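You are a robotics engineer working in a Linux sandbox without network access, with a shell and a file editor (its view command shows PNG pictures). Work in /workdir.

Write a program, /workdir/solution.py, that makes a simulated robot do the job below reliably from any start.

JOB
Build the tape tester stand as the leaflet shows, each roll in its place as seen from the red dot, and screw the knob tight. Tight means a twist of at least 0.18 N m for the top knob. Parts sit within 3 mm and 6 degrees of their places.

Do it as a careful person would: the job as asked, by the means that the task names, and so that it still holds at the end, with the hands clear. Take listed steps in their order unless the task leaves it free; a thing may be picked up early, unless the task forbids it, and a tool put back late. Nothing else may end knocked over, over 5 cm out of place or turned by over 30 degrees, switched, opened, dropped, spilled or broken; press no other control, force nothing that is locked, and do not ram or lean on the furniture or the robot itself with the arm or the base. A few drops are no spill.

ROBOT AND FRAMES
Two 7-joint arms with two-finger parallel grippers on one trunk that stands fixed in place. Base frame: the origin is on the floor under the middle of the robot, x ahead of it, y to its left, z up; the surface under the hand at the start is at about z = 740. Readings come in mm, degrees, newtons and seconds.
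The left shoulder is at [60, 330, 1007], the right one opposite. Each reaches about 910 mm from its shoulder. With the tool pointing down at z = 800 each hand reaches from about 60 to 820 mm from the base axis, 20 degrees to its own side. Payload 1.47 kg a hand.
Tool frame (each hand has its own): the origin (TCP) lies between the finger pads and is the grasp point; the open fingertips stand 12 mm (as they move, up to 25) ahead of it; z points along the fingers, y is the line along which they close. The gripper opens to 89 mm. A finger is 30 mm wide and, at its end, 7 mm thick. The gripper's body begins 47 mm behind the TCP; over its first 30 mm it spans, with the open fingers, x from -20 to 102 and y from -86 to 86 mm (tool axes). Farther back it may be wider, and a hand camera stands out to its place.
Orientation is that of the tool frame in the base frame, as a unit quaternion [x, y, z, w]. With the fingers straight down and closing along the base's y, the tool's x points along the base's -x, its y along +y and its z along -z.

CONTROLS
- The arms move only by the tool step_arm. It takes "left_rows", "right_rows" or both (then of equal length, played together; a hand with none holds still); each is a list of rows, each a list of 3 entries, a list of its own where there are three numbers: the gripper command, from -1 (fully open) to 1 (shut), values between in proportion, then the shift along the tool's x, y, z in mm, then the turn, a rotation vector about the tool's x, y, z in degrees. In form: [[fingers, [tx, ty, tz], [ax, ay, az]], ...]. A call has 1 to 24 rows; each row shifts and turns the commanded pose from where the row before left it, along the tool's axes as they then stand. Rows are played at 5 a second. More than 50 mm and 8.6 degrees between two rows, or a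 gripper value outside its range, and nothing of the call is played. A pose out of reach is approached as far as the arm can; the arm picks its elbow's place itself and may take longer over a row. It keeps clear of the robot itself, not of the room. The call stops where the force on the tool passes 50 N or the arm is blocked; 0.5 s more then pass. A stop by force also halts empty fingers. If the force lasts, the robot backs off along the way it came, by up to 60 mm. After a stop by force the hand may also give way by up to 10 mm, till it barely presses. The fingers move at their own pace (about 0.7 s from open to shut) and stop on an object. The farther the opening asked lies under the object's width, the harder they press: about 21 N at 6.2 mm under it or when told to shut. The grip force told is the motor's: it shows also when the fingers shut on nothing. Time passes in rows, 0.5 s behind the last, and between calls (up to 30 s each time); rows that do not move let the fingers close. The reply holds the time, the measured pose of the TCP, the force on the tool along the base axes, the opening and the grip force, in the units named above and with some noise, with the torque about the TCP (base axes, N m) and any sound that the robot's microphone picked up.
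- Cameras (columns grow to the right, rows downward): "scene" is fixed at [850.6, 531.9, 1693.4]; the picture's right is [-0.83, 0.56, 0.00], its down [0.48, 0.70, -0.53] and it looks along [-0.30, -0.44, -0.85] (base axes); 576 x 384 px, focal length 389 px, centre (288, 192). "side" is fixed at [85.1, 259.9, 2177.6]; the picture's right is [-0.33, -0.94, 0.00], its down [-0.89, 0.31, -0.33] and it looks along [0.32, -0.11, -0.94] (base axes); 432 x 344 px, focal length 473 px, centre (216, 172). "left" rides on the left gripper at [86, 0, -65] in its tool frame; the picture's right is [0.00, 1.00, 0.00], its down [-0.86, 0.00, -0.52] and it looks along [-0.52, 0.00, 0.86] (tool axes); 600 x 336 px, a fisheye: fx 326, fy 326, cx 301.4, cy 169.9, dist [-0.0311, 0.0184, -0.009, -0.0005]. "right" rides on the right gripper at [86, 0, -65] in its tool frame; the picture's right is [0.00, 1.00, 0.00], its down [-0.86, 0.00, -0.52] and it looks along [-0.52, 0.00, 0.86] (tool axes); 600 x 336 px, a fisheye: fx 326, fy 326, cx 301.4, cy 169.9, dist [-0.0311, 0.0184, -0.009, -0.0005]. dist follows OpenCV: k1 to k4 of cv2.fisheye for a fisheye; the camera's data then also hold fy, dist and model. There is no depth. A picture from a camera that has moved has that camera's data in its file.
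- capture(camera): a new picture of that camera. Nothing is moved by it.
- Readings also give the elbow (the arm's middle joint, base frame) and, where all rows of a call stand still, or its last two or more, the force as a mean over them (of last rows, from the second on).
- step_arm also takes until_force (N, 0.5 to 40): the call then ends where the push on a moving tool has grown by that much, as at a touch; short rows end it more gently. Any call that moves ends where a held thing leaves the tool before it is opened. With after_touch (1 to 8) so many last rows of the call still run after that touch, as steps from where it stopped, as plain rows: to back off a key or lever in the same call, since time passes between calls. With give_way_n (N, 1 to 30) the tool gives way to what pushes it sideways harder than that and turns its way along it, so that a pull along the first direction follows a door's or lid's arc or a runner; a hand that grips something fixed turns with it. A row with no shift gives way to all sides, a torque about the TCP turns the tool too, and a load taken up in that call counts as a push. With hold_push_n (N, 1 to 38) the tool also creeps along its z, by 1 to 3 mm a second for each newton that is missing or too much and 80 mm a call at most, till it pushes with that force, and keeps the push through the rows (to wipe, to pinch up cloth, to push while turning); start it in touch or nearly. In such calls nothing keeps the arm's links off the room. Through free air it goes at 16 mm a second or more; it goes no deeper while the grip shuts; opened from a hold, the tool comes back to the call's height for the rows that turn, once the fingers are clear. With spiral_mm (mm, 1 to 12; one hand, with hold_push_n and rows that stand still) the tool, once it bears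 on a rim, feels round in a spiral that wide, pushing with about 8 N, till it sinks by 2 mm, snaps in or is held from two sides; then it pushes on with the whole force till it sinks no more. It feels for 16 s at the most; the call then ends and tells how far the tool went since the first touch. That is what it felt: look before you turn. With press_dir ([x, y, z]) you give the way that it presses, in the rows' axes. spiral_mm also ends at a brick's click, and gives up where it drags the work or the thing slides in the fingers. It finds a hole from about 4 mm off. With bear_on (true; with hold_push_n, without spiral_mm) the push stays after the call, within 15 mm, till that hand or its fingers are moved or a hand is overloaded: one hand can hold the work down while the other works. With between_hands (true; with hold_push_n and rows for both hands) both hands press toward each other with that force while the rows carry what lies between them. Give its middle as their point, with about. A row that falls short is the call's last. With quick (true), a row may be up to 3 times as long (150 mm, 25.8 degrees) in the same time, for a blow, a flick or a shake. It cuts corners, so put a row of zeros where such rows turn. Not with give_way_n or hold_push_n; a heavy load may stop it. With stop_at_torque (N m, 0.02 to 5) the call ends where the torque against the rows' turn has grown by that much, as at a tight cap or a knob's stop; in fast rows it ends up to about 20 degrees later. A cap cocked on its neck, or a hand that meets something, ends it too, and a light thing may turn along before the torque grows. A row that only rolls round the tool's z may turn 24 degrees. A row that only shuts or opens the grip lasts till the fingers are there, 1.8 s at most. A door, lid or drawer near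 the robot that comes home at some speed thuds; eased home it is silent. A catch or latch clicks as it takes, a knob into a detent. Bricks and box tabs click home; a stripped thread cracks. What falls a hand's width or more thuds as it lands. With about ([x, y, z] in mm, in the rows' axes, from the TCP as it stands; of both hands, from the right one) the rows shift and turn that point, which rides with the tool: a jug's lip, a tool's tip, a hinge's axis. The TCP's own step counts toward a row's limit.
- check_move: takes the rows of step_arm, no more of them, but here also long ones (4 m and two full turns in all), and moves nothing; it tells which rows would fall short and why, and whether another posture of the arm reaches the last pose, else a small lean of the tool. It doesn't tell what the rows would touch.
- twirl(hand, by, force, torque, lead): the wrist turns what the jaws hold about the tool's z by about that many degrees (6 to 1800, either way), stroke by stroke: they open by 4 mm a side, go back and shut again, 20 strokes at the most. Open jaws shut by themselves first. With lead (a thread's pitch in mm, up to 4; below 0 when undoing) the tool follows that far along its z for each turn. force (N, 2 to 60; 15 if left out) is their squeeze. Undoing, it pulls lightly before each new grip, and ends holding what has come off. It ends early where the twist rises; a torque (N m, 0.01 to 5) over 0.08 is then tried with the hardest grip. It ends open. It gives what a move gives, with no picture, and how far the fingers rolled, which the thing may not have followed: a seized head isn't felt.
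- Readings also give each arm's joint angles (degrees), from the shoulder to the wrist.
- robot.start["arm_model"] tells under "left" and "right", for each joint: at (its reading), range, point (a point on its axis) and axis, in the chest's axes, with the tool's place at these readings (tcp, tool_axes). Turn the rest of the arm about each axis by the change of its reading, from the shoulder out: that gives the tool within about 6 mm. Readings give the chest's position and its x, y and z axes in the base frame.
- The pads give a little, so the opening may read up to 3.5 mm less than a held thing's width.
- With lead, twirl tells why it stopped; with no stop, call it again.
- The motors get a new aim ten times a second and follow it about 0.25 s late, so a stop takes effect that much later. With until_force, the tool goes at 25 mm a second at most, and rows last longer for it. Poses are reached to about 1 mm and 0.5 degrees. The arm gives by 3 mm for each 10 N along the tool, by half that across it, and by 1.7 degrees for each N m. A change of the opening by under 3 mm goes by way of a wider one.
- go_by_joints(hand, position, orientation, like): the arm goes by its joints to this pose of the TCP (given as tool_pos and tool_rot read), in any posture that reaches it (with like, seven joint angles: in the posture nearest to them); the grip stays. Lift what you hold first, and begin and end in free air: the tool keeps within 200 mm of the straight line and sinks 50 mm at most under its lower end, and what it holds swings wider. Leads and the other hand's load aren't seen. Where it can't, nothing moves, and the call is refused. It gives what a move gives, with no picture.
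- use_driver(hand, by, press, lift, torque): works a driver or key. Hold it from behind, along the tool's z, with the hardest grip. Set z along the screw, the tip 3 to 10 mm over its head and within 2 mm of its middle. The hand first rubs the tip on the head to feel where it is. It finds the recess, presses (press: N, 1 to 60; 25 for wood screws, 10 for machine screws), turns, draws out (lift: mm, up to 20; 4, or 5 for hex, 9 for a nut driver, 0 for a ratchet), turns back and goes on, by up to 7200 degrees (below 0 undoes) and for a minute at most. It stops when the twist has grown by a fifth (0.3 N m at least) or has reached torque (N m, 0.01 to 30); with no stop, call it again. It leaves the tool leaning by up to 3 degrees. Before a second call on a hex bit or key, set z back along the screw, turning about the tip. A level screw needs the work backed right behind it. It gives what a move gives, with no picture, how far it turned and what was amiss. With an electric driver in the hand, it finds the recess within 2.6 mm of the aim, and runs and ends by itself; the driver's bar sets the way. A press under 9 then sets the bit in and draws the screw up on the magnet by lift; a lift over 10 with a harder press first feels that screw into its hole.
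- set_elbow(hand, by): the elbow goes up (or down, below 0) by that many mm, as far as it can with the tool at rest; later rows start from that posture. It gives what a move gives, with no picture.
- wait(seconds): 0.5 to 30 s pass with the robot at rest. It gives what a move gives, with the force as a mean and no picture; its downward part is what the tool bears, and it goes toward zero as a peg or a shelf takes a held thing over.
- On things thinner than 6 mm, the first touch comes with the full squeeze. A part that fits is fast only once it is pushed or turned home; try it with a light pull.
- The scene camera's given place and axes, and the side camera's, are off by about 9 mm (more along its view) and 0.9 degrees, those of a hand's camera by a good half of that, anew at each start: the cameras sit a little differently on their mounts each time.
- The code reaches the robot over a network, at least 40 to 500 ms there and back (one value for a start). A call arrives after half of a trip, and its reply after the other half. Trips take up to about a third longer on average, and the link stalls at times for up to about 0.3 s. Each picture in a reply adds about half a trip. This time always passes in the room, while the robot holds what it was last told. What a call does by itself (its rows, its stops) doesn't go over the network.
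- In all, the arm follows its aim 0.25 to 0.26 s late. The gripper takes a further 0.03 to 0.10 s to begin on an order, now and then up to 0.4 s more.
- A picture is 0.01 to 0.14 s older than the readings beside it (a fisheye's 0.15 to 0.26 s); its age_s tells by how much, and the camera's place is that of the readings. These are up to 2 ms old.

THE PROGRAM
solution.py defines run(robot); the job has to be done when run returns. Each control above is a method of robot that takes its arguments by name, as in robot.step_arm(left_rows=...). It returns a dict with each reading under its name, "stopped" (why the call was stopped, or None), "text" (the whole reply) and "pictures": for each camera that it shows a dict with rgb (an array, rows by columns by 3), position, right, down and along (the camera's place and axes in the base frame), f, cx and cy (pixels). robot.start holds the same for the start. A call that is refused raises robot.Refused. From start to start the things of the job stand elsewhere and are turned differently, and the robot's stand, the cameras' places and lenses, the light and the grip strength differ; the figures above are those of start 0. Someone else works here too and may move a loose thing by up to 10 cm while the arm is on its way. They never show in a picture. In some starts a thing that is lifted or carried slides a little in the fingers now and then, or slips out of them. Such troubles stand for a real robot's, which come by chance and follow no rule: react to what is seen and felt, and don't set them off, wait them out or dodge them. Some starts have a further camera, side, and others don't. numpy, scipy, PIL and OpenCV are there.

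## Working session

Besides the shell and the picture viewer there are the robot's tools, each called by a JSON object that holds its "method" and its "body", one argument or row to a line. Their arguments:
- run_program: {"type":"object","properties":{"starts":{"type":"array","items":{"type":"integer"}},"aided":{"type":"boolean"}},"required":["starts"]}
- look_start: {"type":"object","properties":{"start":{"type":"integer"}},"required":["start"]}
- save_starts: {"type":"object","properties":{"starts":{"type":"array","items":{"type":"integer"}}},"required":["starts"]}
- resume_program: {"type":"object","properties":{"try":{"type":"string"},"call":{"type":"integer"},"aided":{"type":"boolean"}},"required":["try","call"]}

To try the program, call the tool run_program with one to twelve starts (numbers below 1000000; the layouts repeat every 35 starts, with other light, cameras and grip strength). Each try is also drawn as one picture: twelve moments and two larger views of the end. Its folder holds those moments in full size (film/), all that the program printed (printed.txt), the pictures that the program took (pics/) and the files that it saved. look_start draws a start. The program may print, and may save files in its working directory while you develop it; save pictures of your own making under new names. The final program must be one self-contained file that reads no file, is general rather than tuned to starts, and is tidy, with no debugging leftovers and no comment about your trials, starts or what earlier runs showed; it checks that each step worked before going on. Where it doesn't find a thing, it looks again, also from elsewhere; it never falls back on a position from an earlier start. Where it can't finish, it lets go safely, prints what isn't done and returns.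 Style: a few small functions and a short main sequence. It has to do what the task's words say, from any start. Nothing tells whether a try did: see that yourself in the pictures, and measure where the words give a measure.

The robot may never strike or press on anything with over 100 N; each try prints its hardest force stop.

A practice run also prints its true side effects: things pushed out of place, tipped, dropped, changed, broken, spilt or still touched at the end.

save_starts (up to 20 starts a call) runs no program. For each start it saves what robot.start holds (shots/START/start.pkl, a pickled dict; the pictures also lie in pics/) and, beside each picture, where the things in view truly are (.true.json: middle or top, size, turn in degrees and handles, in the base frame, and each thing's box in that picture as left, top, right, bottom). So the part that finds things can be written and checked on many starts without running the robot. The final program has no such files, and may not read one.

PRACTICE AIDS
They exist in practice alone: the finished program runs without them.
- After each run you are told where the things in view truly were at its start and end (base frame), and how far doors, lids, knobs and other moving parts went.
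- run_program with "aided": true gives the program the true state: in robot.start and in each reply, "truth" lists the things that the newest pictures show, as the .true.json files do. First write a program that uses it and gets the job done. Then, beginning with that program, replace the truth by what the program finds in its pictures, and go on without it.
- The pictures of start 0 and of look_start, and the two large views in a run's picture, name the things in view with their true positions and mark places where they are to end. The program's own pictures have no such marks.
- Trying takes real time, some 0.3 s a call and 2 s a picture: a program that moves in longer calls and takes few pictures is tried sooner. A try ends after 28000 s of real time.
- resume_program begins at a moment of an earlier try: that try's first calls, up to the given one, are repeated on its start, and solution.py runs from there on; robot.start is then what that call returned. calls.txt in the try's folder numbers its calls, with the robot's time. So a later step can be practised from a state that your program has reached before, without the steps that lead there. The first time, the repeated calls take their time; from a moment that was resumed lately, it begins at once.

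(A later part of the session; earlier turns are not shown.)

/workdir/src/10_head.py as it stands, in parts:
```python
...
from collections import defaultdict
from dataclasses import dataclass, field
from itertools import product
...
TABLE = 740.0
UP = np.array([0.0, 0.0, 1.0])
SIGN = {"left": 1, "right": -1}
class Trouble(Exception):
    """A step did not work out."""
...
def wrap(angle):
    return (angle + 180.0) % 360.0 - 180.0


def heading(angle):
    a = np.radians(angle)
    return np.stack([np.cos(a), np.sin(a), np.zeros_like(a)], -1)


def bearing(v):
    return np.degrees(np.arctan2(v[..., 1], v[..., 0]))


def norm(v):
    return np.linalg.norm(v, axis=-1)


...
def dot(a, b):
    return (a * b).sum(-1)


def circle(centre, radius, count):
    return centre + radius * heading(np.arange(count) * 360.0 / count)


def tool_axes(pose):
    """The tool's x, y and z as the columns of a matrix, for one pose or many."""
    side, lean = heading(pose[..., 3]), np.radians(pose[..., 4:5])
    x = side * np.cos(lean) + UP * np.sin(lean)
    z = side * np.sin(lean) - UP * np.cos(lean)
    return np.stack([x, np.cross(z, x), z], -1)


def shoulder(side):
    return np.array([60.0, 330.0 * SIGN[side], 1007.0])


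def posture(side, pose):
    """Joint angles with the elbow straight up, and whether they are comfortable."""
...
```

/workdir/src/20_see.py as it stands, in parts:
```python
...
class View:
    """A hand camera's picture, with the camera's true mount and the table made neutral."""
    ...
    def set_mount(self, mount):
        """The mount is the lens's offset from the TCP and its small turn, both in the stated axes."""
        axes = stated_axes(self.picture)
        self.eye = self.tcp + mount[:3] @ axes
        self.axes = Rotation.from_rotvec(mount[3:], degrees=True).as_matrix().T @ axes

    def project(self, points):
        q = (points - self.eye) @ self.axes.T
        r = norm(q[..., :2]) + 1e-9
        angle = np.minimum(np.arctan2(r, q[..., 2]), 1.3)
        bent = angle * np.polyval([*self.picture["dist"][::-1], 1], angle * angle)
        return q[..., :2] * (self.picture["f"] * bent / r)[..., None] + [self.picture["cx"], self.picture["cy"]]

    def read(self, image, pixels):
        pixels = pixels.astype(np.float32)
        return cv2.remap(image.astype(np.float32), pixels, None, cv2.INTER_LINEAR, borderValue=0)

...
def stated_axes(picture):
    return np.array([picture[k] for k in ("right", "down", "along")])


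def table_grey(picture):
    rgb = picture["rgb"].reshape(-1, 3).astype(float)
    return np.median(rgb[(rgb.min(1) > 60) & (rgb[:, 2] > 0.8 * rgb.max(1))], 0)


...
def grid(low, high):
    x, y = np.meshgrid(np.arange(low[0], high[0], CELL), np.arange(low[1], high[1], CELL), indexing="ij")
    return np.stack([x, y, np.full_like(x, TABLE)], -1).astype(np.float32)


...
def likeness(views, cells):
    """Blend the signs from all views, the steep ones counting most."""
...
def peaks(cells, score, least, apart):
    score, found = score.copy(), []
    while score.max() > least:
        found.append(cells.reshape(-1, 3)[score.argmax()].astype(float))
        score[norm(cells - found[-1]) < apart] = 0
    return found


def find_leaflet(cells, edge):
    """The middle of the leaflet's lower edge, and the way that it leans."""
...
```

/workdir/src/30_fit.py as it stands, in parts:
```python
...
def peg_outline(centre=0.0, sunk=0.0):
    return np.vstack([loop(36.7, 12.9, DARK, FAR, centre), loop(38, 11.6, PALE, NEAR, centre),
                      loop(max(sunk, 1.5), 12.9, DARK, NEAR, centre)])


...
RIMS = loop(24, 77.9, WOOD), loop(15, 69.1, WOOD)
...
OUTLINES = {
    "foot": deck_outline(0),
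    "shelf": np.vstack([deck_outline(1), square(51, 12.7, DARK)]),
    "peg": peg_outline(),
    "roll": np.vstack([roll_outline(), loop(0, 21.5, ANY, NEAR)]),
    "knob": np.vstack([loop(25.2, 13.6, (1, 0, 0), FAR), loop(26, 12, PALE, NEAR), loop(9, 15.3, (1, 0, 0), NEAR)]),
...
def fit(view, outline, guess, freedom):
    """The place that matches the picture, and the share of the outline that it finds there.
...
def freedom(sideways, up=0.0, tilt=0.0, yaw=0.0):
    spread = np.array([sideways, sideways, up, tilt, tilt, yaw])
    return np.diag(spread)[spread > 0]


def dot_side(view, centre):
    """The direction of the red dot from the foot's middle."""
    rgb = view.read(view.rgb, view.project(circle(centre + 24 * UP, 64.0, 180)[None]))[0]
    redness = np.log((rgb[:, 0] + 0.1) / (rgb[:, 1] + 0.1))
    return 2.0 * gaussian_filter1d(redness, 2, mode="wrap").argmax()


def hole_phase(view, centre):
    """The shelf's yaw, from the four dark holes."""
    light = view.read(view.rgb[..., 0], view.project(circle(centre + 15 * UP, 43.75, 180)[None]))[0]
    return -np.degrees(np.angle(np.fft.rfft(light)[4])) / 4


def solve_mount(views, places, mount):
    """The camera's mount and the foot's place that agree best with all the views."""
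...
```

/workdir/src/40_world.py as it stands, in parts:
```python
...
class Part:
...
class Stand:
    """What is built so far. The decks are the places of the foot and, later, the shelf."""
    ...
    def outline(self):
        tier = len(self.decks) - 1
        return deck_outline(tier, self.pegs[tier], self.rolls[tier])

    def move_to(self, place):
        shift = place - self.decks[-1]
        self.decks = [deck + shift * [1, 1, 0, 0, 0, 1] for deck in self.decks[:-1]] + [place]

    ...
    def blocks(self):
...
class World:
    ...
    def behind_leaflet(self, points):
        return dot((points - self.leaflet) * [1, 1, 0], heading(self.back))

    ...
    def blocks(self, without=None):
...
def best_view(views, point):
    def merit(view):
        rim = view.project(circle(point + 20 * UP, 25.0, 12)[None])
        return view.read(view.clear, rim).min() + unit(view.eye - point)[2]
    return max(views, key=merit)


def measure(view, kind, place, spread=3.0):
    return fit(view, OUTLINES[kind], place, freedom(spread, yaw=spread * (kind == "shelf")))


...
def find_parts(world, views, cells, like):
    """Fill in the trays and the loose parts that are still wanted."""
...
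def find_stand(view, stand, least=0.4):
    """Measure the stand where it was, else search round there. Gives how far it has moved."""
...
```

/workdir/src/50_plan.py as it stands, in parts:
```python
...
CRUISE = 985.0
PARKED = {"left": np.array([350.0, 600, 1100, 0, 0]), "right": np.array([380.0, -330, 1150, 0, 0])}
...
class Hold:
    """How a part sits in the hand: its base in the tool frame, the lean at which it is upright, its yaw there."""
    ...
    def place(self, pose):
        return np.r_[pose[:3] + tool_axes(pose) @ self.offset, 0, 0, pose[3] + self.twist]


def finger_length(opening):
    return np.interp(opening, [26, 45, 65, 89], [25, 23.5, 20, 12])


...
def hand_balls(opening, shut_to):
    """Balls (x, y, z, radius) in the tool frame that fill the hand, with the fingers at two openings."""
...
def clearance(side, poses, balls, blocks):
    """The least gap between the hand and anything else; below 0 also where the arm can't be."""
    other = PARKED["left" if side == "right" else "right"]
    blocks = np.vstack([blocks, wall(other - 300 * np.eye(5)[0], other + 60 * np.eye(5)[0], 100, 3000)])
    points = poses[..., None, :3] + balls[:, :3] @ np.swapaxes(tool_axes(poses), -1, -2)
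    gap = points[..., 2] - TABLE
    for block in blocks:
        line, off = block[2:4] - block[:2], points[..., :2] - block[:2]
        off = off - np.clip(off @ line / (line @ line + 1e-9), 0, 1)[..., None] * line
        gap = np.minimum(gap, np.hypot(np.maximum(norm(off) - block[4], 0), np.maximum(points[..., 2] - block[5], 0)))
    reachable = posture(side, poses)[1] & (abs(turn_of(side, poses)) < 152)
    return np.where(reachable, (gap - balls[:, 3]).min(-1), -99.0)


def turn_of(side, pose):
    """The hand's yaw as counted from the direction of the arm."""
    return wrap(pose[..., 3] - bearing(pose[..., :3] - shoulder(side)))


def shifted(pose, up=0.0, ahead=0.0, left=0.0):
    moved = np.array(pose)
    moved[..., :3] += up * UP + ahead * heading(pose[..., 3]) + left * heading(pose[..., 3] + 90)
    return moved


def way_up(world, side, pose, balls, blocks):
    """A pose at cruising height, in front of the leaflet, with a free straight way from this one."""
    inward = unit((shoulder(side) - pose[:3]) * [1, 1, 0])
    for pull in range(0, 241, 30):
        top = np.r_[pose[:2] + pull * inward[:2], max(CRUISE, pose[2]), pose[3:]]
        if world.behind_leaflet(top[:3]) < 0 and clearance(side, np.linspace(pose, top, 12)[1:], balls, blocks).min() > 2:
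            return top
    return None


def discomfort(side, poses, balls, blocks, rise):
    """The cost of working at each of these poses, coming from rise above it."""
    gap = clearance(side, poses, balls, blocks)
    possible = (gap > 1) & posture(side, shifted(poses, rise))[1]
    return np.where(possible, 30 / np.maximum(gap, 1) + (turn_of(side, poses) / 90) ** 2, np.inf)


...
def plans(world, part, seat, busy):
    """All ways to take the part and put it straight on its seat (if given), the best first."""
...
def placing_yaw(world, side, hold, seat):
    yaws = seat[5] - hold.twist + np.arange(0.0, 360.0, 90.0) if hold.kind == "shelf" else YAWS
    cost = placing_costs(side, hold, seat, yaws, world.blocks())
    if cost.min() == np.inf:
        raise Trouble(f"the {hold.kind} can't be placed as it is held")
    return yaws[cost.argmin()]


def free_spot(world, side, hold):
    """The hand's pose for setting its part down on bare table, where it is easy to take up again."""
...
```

```bash
cd /workdir; python - <<'E'
s=open('src/50_plan.py').read()
s=s.replace('''    reachable = posture(side, poses)[1] & (abs(turn_of(side, poses)) < 152)
    return np.where(reachable, (gap - balls[:, 3]).min(-1), -99.0)
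''','''    return (gap - balls[:, 3]).min(-1)


def comfortable(side, pose):
    return posture(side, pose)[1] & (abs(turn_of(side, pose)) < 156)
''').replace('''"""The least gap between the hand and anything else; below 0 also where the arm can't be."""''','''"""The least gap between the hand and anything else, the other hand included."""''')
s=s.replace('''        if world.behind_leaflet(top[:3]) < 0 and clearance(side, np.linspace(pose, top, 12)[1:], balls, blocks).min() > 2:
            return top
    return None
''','''        if world.behind_leaflet(top[:3]) < 0 and posture(side, top)[1]:
            if clearance(side, np.linspace(pose, top, 12)[1:], balls, blocks).min() > 0:
                return top
    raise Trouble("there is no free way up from there")
''')
s=s.replace("possible = (gap > 1) & posture(side, shifted(poses, rise))[1]","possible = (gap > 1) & comfortable(side, poses) & comfortable(side, shifted(poses, rise))")
s=s.replace('''0, 0, pose[3] + self.twist]
''','''0, 0, pose[3] + self.twist]

    def balls(self):
        rim = circle(11 * UP, KINDS[self.kind].radius - 9, 16) @ tool_axes(np.array([0, 0, 0, 0, self.lean]))
        return np.c_[self.offset + rim, np.full(16, 11)]
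''')
open('src/50_plan.py','w').write(s)
s=open('src/30_fit.py').read()
i=s.index('def dot_side');j=s.index('def hole_phase')
s=s[:i]+'''def dot_side(views, places):
    """The direction of the red dot from the foot's middle."""
    redness = 0.0
    for view, place in zip(views, places):
        rgb = view.read(view.rgb, view.project(circle(place[:3] + 24 * UP, 64.0, 180)[None]))[0]
        redness += np.log((rgb[:, 0] + 0.1) / (rgb[:, 1] + 0.1))
    return 2.0 * gaussian_filter1d(redness, 2, mode="wrap").argmax()


'''+s[j:]
open('src/30_fit.py','w').write(s)
E
cat > src/60_hand.py <<'E'


# ------------------------------------------------------------------ moving

class Hand:
    """One arm. Its aim is the commanded pose and its pose the measured one."""

    def __init__(self, robot, side):
        self.robot, self.side = robot, side
        self.opening, self.hold, self.mount, self.grey = 89.0, None, None, None
        self.note(robot.start)
        self.aim = self.pose.copy()

    def note(self, reply):
        yaw, pitch, _ = Rotation.from_quat(reply[f"{self.side}_tool_rot"]).as_euler("ZYX", degrees=True)
        self.pose = np.r_[reply[f"{self.side}_tool_pos"], yaw, -pitch]
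        self.width, self.reply = reply[f"{self.side}_width"], reply

    def call(self, control, **arguments):
        try:
            self.note(getattr(self.robot, control)(**arguments))
        except self.robot.Refused as refusal:
            raise Trouble(f"{control} was refused: {refusal}")
        if self.reply["stopped"]:
            self.aim = self.pose.copy()
        if self.hold and abs(self.width - KINDS[self.hold.kind].width) > 12:
            kind, self.hold = self.hold.kind, None
            raise Trouble(f"the {kind} has left the fingers")
        return not self.reply["stopped"]

    def play(self, poses, **options):
        """Go through these poses, one a row. Tells whether the call ran to its end."""
        rows, last = [], self.aim
        for pose in poses:
            axes = tool_axes(last)
            turn = Rotation.from_matrix(axes.T @ tool_axes(pose)).as_rotvec(degrees=True)
            rows.append([1 - 2 * self.opening / 89, ((pose - last)[:3] @ axes).tolist(), turn.tolist()])
            last = pose
        self.aim = np.array(last)
        return self.call("step_arm", **{f"{self.side}_rows": rows}, **options)

    def glide(self, goal, step=20.0, **options):
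        """Go in a straight line. Tells whether the hand got there without touching anything."""
        goal = np.r_[goal[:3], self.aim[3] + wrap(goal[3] - self.aim[3]), goal[4]]
        count = int(max(norm((goal - self.aim)[:3]) / step, norm((goal - self.aim)[3:]) / 4)) + 1
        poses = np.linspace(self.aim, goal, count + 1)[1:]
        if not all(self.play(poses[k:k + 24], **options) for k in range(0, count, 24)):
            return False
        if norm((self.pose - goal)[:3]) > 6:
            self.aim = self.pose.copy()
            raise Trouble("the arm fell short")
        return True

    def creep(self, goal, step=8.0):
        if not self.glide(goal, step, until_force=4):
            raise Trouble("the hand met something on its way")

    def grip(self, opening):
        self.opening = opening
        self.play([self.aim])

    def jump(self, pose):
        self.aim = np.array(pose)
        if not self.call("go_by_joints", hand=self.side, position=pose[:3].tolist(), like=posture(self.side, pose)[0].tolist(),
                         orientation=Rotation.from_matrix(tool_axes(pose)).as_quat().tolist()):
            raise Trouble("the arm was stopped on its way")

    def cruise(self, goal):
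        """Cross high over the table in short hops, with the wrist turning the way that it can."""
        ends = [np.r_[pose[:3], turn_of(self.side, pose), pose[4]] for pose in (self.aim, goal)]
        count = int(np.ceil(max(abs(ends[1] - ends[0]) / [300, 300, 300, 70, 40]) - 0.002))
        for pose in np.linspace(*ends, count + 1)[1:-1]:
            pose[3] += bearing(pose[:3] - shoulder(self.side))
            if posture(self.side, pose)[1]:
                self.jump(pose)
        if count:
            self.jump(goal)

    def way_up(self, world, pose):
        width = self.width if self.hold else self.opening
        balls = np.vstack([hand_balls(width, width)] + ([self.hold.balls()] if self.hold else []))
        return way_up(world, self.side, pose, balls, world.blocks())

    def rise(self, world):
        if self.aim[2] < CRUISE - 2 and not self.glide(self.way_up(world, self.aim)):
            raise Trouble("the hand met something on its way up")

    def travel(self, world, goal):
        """Go up, across and carefully down to the goal; a goal up high may be drawn in to be within reach."""
        top = self.way_up(world, goal)
        self.rise(world)
        self.cruise(top)
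        if goal[2] < CRUISE:
            self.creep(goal)

    def look(self):
        self.call("wait", seconds=0.5)
        picture = self.robot.capture(camera=self.side)["pictures"][self.side]
        if self.mount is None:
            self.mount = np.r_[stated_axes(picture) @ (picture["position"] - self.pose[:3]), 0, 0, 0]
            self.grey = table_grey(picture)
        return View(picture, self.pose[:3], self.mount, self.grey)


def engage(hands, world, side):
    """Park the other hand and give this one."""
    for hand in hands.values():
        if hand.side != side:
            hand.rise(world)
            hand.cruise(PARKED[hand.side])
    return hands.get(side)
E
cat > src/70_job.py <<'E'


# ------------------------------------------------------- looking the table over

CELLS = grid([280, -660], [990, 660])
# Turn from the arm's direction, lean, height, and the shift ahead and to the left of the post.
CALIBRATION = ((145, -10, CRUISE, 20, 0), (70, 0, CRUISE, 20, 0), (0, 25, 915, -55, 125), (0, 35, 835, -85, 0),
               (0, 25, 915, -55, -125), (-70, 0, CRUISE, 20, 0))


def survey(hands, round_=0):
    """Pictures of the whole table, by side; each round takes them from somewhat other places."""
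    views = {side: [] for side in hands}
    across = {"left": (290, 190, 390)[round_ % 3], "right": (-250, -320, -150)[round_ % 3]}
    for x, lean in ((480, 15), (610, 22), (745, 27)):
        for side in ("left", "right") if round_ % 3 == 2 else ("right", "left"):
            hands[side].jump(np.array([x, across[side], 1105.0, 0, lean]))
        for side, hand in hands.items():
            views[side].append(hand.look())
    return views


def calibrate(hand, world):
    """Find the camera's true mount, and the foot's place, from several views of the foot."""
    foot, views, places = world.stand.decks[0], [], []
    for turn, lean, height, ahead, left in CALIBRATION:
        yaw = bearing(foot[:3] - shoulder(hand.side)) + turn
        pose = shifted(np.r_[foot[:2], height, yaw, lean], 0, ahead, left)
        if height == CRUISE or comfortable(hand.side, pose):
            hand.travel(world, pose)
            views.append(hand.look())
            place, share = fit(views[-1], RIMS[0], foot, freedom(6, 7))
            if share < 0.5:
                raise Trouble("the foot is not where it was")
            places.append(place)
    yaw = dot_side(views, places)
    places = [fit(view, OUTLINES["foot"], np.r_[place[:5], yaw], freedom(1, 2, 1, 3))[0] for view, place in zip(views, places)]
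    mount, foot, misfit = solve_mount(views, places, hand.mount)
    if misfit > 0.3:
        raise Trouble("the views of the foot disagree")
    hand.mount = mount
    world.stand.move_to(foot)


def get_ready(hands, wanted, round_):
    views = survey(hands, round_)
    like = likeness(views["left"] + views["right"], CELLS)
    sureness, leaflet, back = find_leaflet(CELLS, like["edge"])
    feet = peaks(CELLS, like["foot"] * (CELLS[..., 0] < leaflet[0]), 0.68, 200)
    if not feet or sureness < 0.6:
        raise Trouble("the foot or the leaflet is not in sight")
    world = World(Stand([np.r_[feet[0], 0, 0, 0]]), wanted, leaflet=leaflet, back=back)
    for side in ("right", "left"):
        calibrate(engage(hands, world, side), world)
        for view in views[side]:
            view.set_mount(hands[side].mount)
    take_stock(world, views["left"] + views["right"])
    return world


def take_stock(world, views):
    like = likeness(views, CELLS)
    sureness, leaflet, back = find_leaflet(CELLS, like["edge"])
    if sureness > 0.6:
        world.leaflet, world.back = leaflet, back
    find_parts(world, views, CELLS, like)


def look_again(hands, world, round_):
    for hand in hands.values():
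        hand.rise(world)
        hand.grip(89)
    views = sum(survey(hands, round_).values(), [])
    find_stand(best_view(views, world.stand.decks[-1][:3]), world.stand)
    take_stock(world, views)


# ------------------------------------------------------- taking and placing

def sight(hand, part):
    place, share = measure(hand.look(), part.kind, part.place)
    if share < 0.45:
        raise Trouble(f"the {part.name} is not where it was")
    part.place = place


def pick(hand, world, part, hold, yaw):
    """Look at the part from just above and again between the fingers, then shut them on it and lift it."""
    width = KINDS[part.kind].width
    hand.rise(world)
    hand.grip(width + 18)
    hand.travel(world, shifted(hold.pose(part.place, yaw), 45))
    sight(hand, part)
    grasp = hold.pose(part.place, yaw)
    if clearance(hand.side, grasp, hand_balls(width + 18, width), world.blocks(part)) < -1:
        raise Trouble(f"there is no room for the fingers at the {part.name}")
    hand.creep(shifted(grasp, 40))
    hand.creep(grasp, 5)
    sight(hand, part)
    offset = (part.place - np.r_[hand.pose[:3], 0, 0, 0])[:3] @ tool_axes(hand.pose)
    if norm(offset - hold.offset) > 4:
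        raise Trouble(f"the {part.name} has shifted")
    hand.grip(0)
    if abs(hand.width - width) > 3:
        hand.grip(width + 18)
        raise Trouble(f"the fingers did not get the {part.name}")
    hand.hold = Hold(part.kind, offset * [1, 0, 1], hold.lean, part.place[5] - yaw)
    world.loose.remove(part)
    hand.glide(shifted(hand.aim, 45), 10)


def check_hold(hand, view):
    """Measure how the part sits in the fingers. Gives how far it has slid."""
    hold, guess = hand.hold, hand.hold.place(hand.pose)
    ahead, left = heading(hand.pose[3]), heading(hand.pose[3] + 90)
    ways = np.array([[*ahead, 0, 0, 0], [*left, 0, 0, 0], [*UP, 0, 0, 0], [0, 0, 0, *-left], [0, 0, 0, *UP]])
    count = 4 + (hold.kind == "shelf")
    firm, slid = (fit(view, OUTLINES[hold.kind], guess, (np.c_[spread] * ways)[:count])
                  for spread in ([0.3, 0.1, 0.5, 0.5, 0.5], [3, 0.3, 4, 6, 1]))
    place, share = slid if slid[1] > firm[1] + 0.12 else firm
    if share < 0.3:
        raise Trouble(f"the {hold.kind} sits askew in the fingers")
    offset = (place[:3] - hand.pose[:3]) @ tool_axes(hand.pose)
    tilt = dot(place[3:6], -left)
    hand.hold = Hold(hold.kind, offset, hand.pose[4] - tilt if abs(tilt) > 1.5 else hold.lean, place[5] - hand.pose[3])
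    return norm(offset - hold.offset) + abs(hand.hold.lean - hold.lean)


def let_go(hand):
    kind, hand.hold = KINDS[hand.hold.kind], None
    hand.grip(kind.width + 10)
    hand.glide(shifted(hand.aim, 35), 8)


def set_down(hand, world):
    """Stand the part in the hand on a free piece of table."""
    pose = free_spot(world, hand.side, hand.hold)
    hand.travel(world, shifted(pose, 30))
    hand.glide(shifted(pose, -4), 3, until_force=3)
    place = hand.hold.place(hand.pose)
    place[2] = TABLE
    let_go(hand)
    return place


def fetch(hands, world, name, index):
    """Take up a part of that name so that it can go to its seat, by way of the table if need be."""
    for _ in range(3):
        busy = max(hands, key=lambda side: norm((hands[side].aim - PARKED[side])[:3]))
        parts = [part for part in world.loose if part.name == name]
        if not parts:
            raise Trouble(f"no {name} is in sight")
        for seat in (world.stand.seat(parts[0].kind, index), None):
            ways = [(*way, part) for part in parts for way in plans(world, part, seat, busy)]
            if ways:
                break
        else:
            raise Trouble(f"no hand can get at the {name}")
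        _, side, hold, pose, part = min(ways, key=lambda way: way[0])
        hand = engage(hands, world, side)
        pick(hand, world, part, hold, pose[3])
        if seat is not None:
            return hand
        world.loose.append(Part(part.kind, set_down(hand, world), name))
    raise Trouble(f"the {name} can't be taken so that it fits")


def lookout(hand, stand, yaw, lean):
    """A high pose from which the camera sees the stand past whatever the hand holds."""
    deck = stand.decks[-1]
    pose = np.r_[deck[:2], CRUISE, yaw, lean]
    eye = tool_axes(pose) @ [86, 0, -65]
    back = dot(eye, heading(yaw)) - (CRUISE + eye[2] - deck[2] - 20) * np.tan(np.radians(24 - lean))
    aside = 175 if hand.hold and hand.hold.kind == "shelf" else 0
    choices = [shifted(pose, 0, -np.clip(back, -80, 140), s * aside) for s in (1, -1)]
    return min(choices, key=lambda p: norm(p[:3] - shoulder(hand.side)) + 1000 * (not comfortable(hand.side, p)))


def line_up(hand, world, index):
    """Bring the part to just over its seat, measuring both as it goes. Gives the seat."""
    stand, kind = world.stand, hand.hold.kind
    for _ in range(4):
        yaw = placing_yaw(world, hand.side, hand.hold, stand.seat(kind, index))
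        hand.travel(world, lookout(hand, stand, yaw, hand.hold.lean))
        view = hand.look()
        if check_hold(hand, view) + find_stand(view, stand) < 5:
            break
    seat = stand.seat(kind, index)
    if kind == "shelf":
        yaw += wrap(4 * (seat[5] - hand.hold.twist - yaw)) / 4
    if kind == "roll":
        peg, share = fit(view, peg_outline(0.0, 10), seat - [0, 0, 10, 0, 0, 0], freedom(0.3))
        seat[:2] = peg[:2] if share > 0.5 else seat[:2]
    gap = KINDS[kind].travel + 7
    hand.travel(world, shifted(hand.hold.pose(seat, yaw), gap))
    view = hand.look()
    check_hold(hand, view)
    if kind != "shelf" and fit(view, stand.outline(), stand.decks[-1], freedom(0.4, yaw=0.4))[1] < 0.2:
        raise Trouble("the stand is not where it was")
    hand.creep(shifted(hand.hold.pose(seat, yaw), gap - 2))
    return seat


def push_home(hand, seat):
    """Lower the part to its seat, feeling round for the way in if it catches. Tells whether it is home."""
    def home():
        hand.glide(np.r_[hand.aim[:2], hand.hold.pose(seat, 0.0)[2] - 4, hand.aim[3:]], 2, until_force=5)
        return hand.hold.place(hand.pose)[2] - seat[2] < 2.5

    if home():
        return True
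    hand.play([hand.aim] * 3, hold_push_n=8, spiral_mm=2.5, press_dir=(-UP @ tool_axes(hand.aim)).tolist())
    hand.aim = hand.pose.copy()
    return home()


def insert(hand, world, index):
    kind = hand.hold.kind
    for _ in range(3):
        seat = line_up(hand, world, index)
        if push_home(hand, seat):
            return
        hand.glide(shifted(hand.hold.pose(np.r_[hand.hold.place(hand.pose)[:2], seat[2]], hand.aim[3]), KINDS[kind].travel + 12), 4)
    raise Trouble(f"the {kind} does not go in")


def seat_part(hand, world, index):
    """Put the part in, let go of it, and see that it is there."""
    stand, kind, tier = world.stand, hand.hold.kind, len(world.stand.decks) - 1
    insert(hand, world, index)
    place = np.r_[hand.hold.place(hand.pose)[:2], stand.seat(kind, index)[2:]]
    let_go(hand)
    place, share = fit(hand.look(), peg_outline(0.0, 10) if kind == "peg" else OUTLINES[kind], place,
                       freedom(1, 1, yaw=2 * (kind == "shelf")))
    if share < 0.35:
        raise Trouble(f"the {kind} is not seen in its place")
    if kind == "shelf":
        stand.decks.append(place)
    else:
        (stand.pegs if kind == "peg" else stand.rolls)[tier].append(index)


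def screw_knob(hand, world):
    seat = line_up(hand, world, 0)
    raise SystemExit
E
cat > src/80_run.py <<'E'


# ----------------------------------------------------------------- the job

def tier_steps(tier):
    return [("peg", index) for index in range(4)] + [(name, index) for index, name in enumerate(TIERS[tier])]


STEPS = tier_steps(0) + [("shelf", 0)] + tier_steps(1) + [("knob", 0)]


def persist(action, tries):
    """Run the action, which is told the number of its round, till it works."""
    for round_ in range(tries):
        try:
            return action(round_)
        except Trouble as trouble:
            print(f"trouble: {trouble}")
    raise Trouble("it did not work out")


def free_hands(hands, world):
    for hand in hands.values():
        if hand.hold:
            set_down(hand, world)


def do_step(hands, world, name, index, round_):
    if round_:
        free_hands(hands, world)
        look_again(hands, world, round_ - 1)
    hand = fetch(hands, world, name, index)
    if name == "knob":
        screw_knob(hand, world)
    else:
        seat_part(hand, world, index)
    world.wanted.remove(name)


def run(robot):
    hands = {side: Hand(robot, side) for side in SIGN}
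    wanted, world = [name for name, _ in STEPS], None
    try:
        world = persist(partial(get_ready, hands, wanted), 4)
        for name, index in STEPS:
            persist(partial(do_step, hands, world, name, index), 7)
        print("The stand is built and the knob is tight.")
    except Trouble:
        print("Not done:", ", ".join(wanted))
    if world:
        with suppress(Trouble):
            free_hands(hands, world)
            engage(hands, world, None)
E
sed -i 's/^from dataclasses import dataclass, field/from contextlib import suppress\nfrom dataclasses import dataclass, field\nfrom functools import partial/' src/10_head.py
cat > src/90_dev.py <<'E'


# ---- development logging (not part of the final program)
import pickle as _pk, sys as _sys, time as _time, traceback as _tb
np.set_printoptions(suppress=True, precision=2, linewidth=220)
_LOG = open("log.txt", "w"); _V = []; _N = [0]; _ST = {}
def _log(*a): print(*a, file=_LOG, flush=True)
def _wrap(name, show, owner=None):
    f = getattr(owner, name) if owner else globals()[name]
    def g(*a, **k):
        r = f(*a, **k); show(r, *a, **k); return r
    setattr(owner, name, g) if owner else globals().__setitem__(name, g)
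_call = Hand.call
def _c(self, control, **a):
    _N[0] += 1; aim = self.aim.copy()
    try: return _call(self, control, **a)
    finally:
        r = self.reply; s = self.side; e = self.pose - aim; e[3] = wrap(e[3])
        o = {k: v for k, v in a.items() if k not in (s + "_rows", "hand", "position", "like", "orientation", "press_dir", "seconds")}
        extra = [l for l in r.get("text", "").split("\n") if l and not l.startswith(("left_", "right_", "chest", "time", "stopped", "truth"))]
        _log(f"#{_N[0]} {r['time_s']} {s[0]} {control[:4]} {o or ''} at {self.pose.round(1)} e {e.round(1)} w {self.width} F {r[s+'_force']} J3 {r[s+'_joint angles'][2]:.0f}", (r["stopped"] or "")[:70], str(extra)[:400] if extra else "")
Hand.call = _c
def _look(v, hand):
    _N[0] += 1; v.n = len(_V)
    _V.append(dict(pic=v.picture, tcp=v.tcp, mount=hand.mount, grey=hand.grey, side=hand.side, pose=hand.pose, call=_N[0], fits=[], hold=hand.hold and vars(hand.hold)))
_wrap("look", _look, Hand)
def _fit(r, view, outline, guess, free):
    who = _sys._getframe(2).f_code.co_name; who = _sys._getframe(3).f_code.co_name if who in ("measure", "<genexpr>") else who
    _V[view.n]["fits"].append(dict(who=who, outline=outline.astype(np.float32), guess=guess.copy(), free=free, place=r[0].copy(), share=r[1]))
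    if who != "find_parts": _log(f"   fit v{view.n} {who} {r[0].round(1)} d {r[0] - guess} q {r[1]:.2f}")
_wrap("fit", _fit)
_wrap("solve_mount", lambda r, *a: _log("   mount", *r))
_wrap("take_stock", lambda r, w, v: _log("STOCK", w.leaflet, w.back, [(p.name, *p.place[:3].round().astype(int).tolist()) for p in w.loose]))
_wrap("find_stand", lambda r, *a: r > 3 and _log("MOVED stand", r))
_wrap("check_hold", lambda r, h, v: r > 2 and _log("SLID", r, h.hold))
_ds = do_step
def do_step(hands, world, name, index, round_):
    _log(f"STEP {name} {index} round {round_} call {_N[0]}"); _ST[_N[0]] = _pk.dumps(dict(
        hands={s: {k: (vars(v) if isinstance(v, Hold) else v) for k, v in vars(h).items() if k not in ("robot", "reply")} for s, h in hands.items()},
        stand=vars(world.stand), loose=[vars(p) for p in world.loose], world={k: v for k, v in vars(world).items() if k not in ("stand", "loose")}, step=(name, index)))
    _ds(hands, world, name, index, round_)
_ti = Trouble.__init__
def _t(self, *a): _log("TROUBLE", *a); _ti(self, *a)
Trouble.__init__ = _t
_run = run
def run(robot):
    t = _time.time()
    try: _run(robot)
    except BaseException: _log(_tb.format_exc()); print(_tb.format_exc()[-700:])
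    _log("END real", round(_time.time() - t), "cpu", round(_time.process_time()))
    _pk.dump(_V, open("views.pkl", "wb")); _pk.dump(_ST, open("states.pkl", "wb"))
E
cat > dev/build.sh <<'E'
#!/bin/bash
# build.sh [dev [extra files]] : concatenates src into solution.py
cd /workdir
cat src/[0-8]*.py > solution.py
if [ "$1" = dev ]; then shift; cat src/90_dev.py "$@" >> solution.py; fi
python -m py_compile solution.py && wc -l solution.py
E
chmod +x dev/build.sh; dev/build.sh dev; python -m pyflakes solution.py 2>/dev/null | head
```

```text
1171 solution.py
```

{"method": "run_program", "body": {
  "starts": [1],
  "aided": true
}}

```text
start 1: the program ran to its end; ended at 676 s after 350 calls; force stops 0; side effects: stand shelf is still touched; picture: runs/009_start1/film.png
truly, at the start (base frame, mm): tester stand foot middle [504.0, 101.0, 817.0], turned 10.0 degrees; wooden peg middle [395.0, 281.0, 759.0], turned 174.0 degrees; red tester roll middle [346.0, -186.0, 750.0], turned 29.0 degrees; wooden peg middle [661.0, 432.0, 763.0], turned -124.0 degrees; yellow tester roll middle [759.0, 99.0, 750.0], turned 108.0 degrees; wooden peg middle [592.0, 311.0, 759.0], turned 43.0 degrees; green tester roll middle [555.0, 237.0, 750.0], turned -157.0 degrees; wooden peg middle [891.0, 440.0, 759.0], turned -72.0 degrees; blue tester roll middle [839.0, -145.0, 750.0], turned -59.0 degrees; round shelf middle [695.0, 229.0, 765.0], turned -91.0 degrees; wooden peg middle [459.0, 379.0, 759.0], turned -172.0 degrees; pink tester roll middle [624.0, -52.0, 754.0], turned -16.0 degrees; wooden peg middle [595.0, 543.0, 759.0], turned 20.0 degrees; orange tester roll middle [533.0, -304.0, 750.0], turned -110.0 degrees; wooden peg middle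 [696.0, 120.0, 759.0], turned 98.0 degrees; teal tester roll middle [560.0, -61.0, 754.0], turned -90.0 degrees
truly, at the end (base frame, mm): tester stand foot middle [494.0, 99.0, 817.0], turned 9.0 degrees; wooden peg middle [465.0, 58.0, 773.0], turned -96.0 degrees; red tester roll middle [465.0, 58.0, 774.0], turned 39.0 degrees; wooden peg middle [524.0, 139.0, 773.0], turned 76.0 degrees; yellow tester roll middle [534.0, 69.0, 774.0], turned -113.0 degrees; wooden peg middle [592.0, 311.0, 759.0], turned 43.0 degrees; green tester roll middle [524.0, 138.0, 774.0], turned 172.0 degrees; wooden peg middle [891.0, 440.0, 759.0], turned -72.0 degrees; blue tester roll middle [453.0, 129.0, 774.0], turned -70.0 degrees; round shelf middle [494.0, 99.0, 933.0], turned -171.0 degrees; wooden peg middle [459.0, 379.0, 759.0], turned -172.0 degrees; pink tester roll middle [624.0, -52.0, 754.0], turned -16.0 degrees; wooden peg middle [454.0, 129.0, 773.0], turned -42.0 degrees; orange tester roll middle [533.0, -304.0, 750.0], turned -110.0 degrees; wooden peg middle [535.0, 69.0, 773.0], turned -103.0 degrees; teal tester roll middle [560.0, -61.0, 754.0], turned -90.0 degrees
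trouble: the shelf does not go in
trouble: there is no free way up from there
trouble: there is no free way up from there
trouble: there is no free way up from there
trouble: there is no free way up from there
trouble: there is no free way up from there
trouble: there is no free way up from there
Not done: shelf, peg, peg, peg, peg, orange, teal, purple, pink, knob
```

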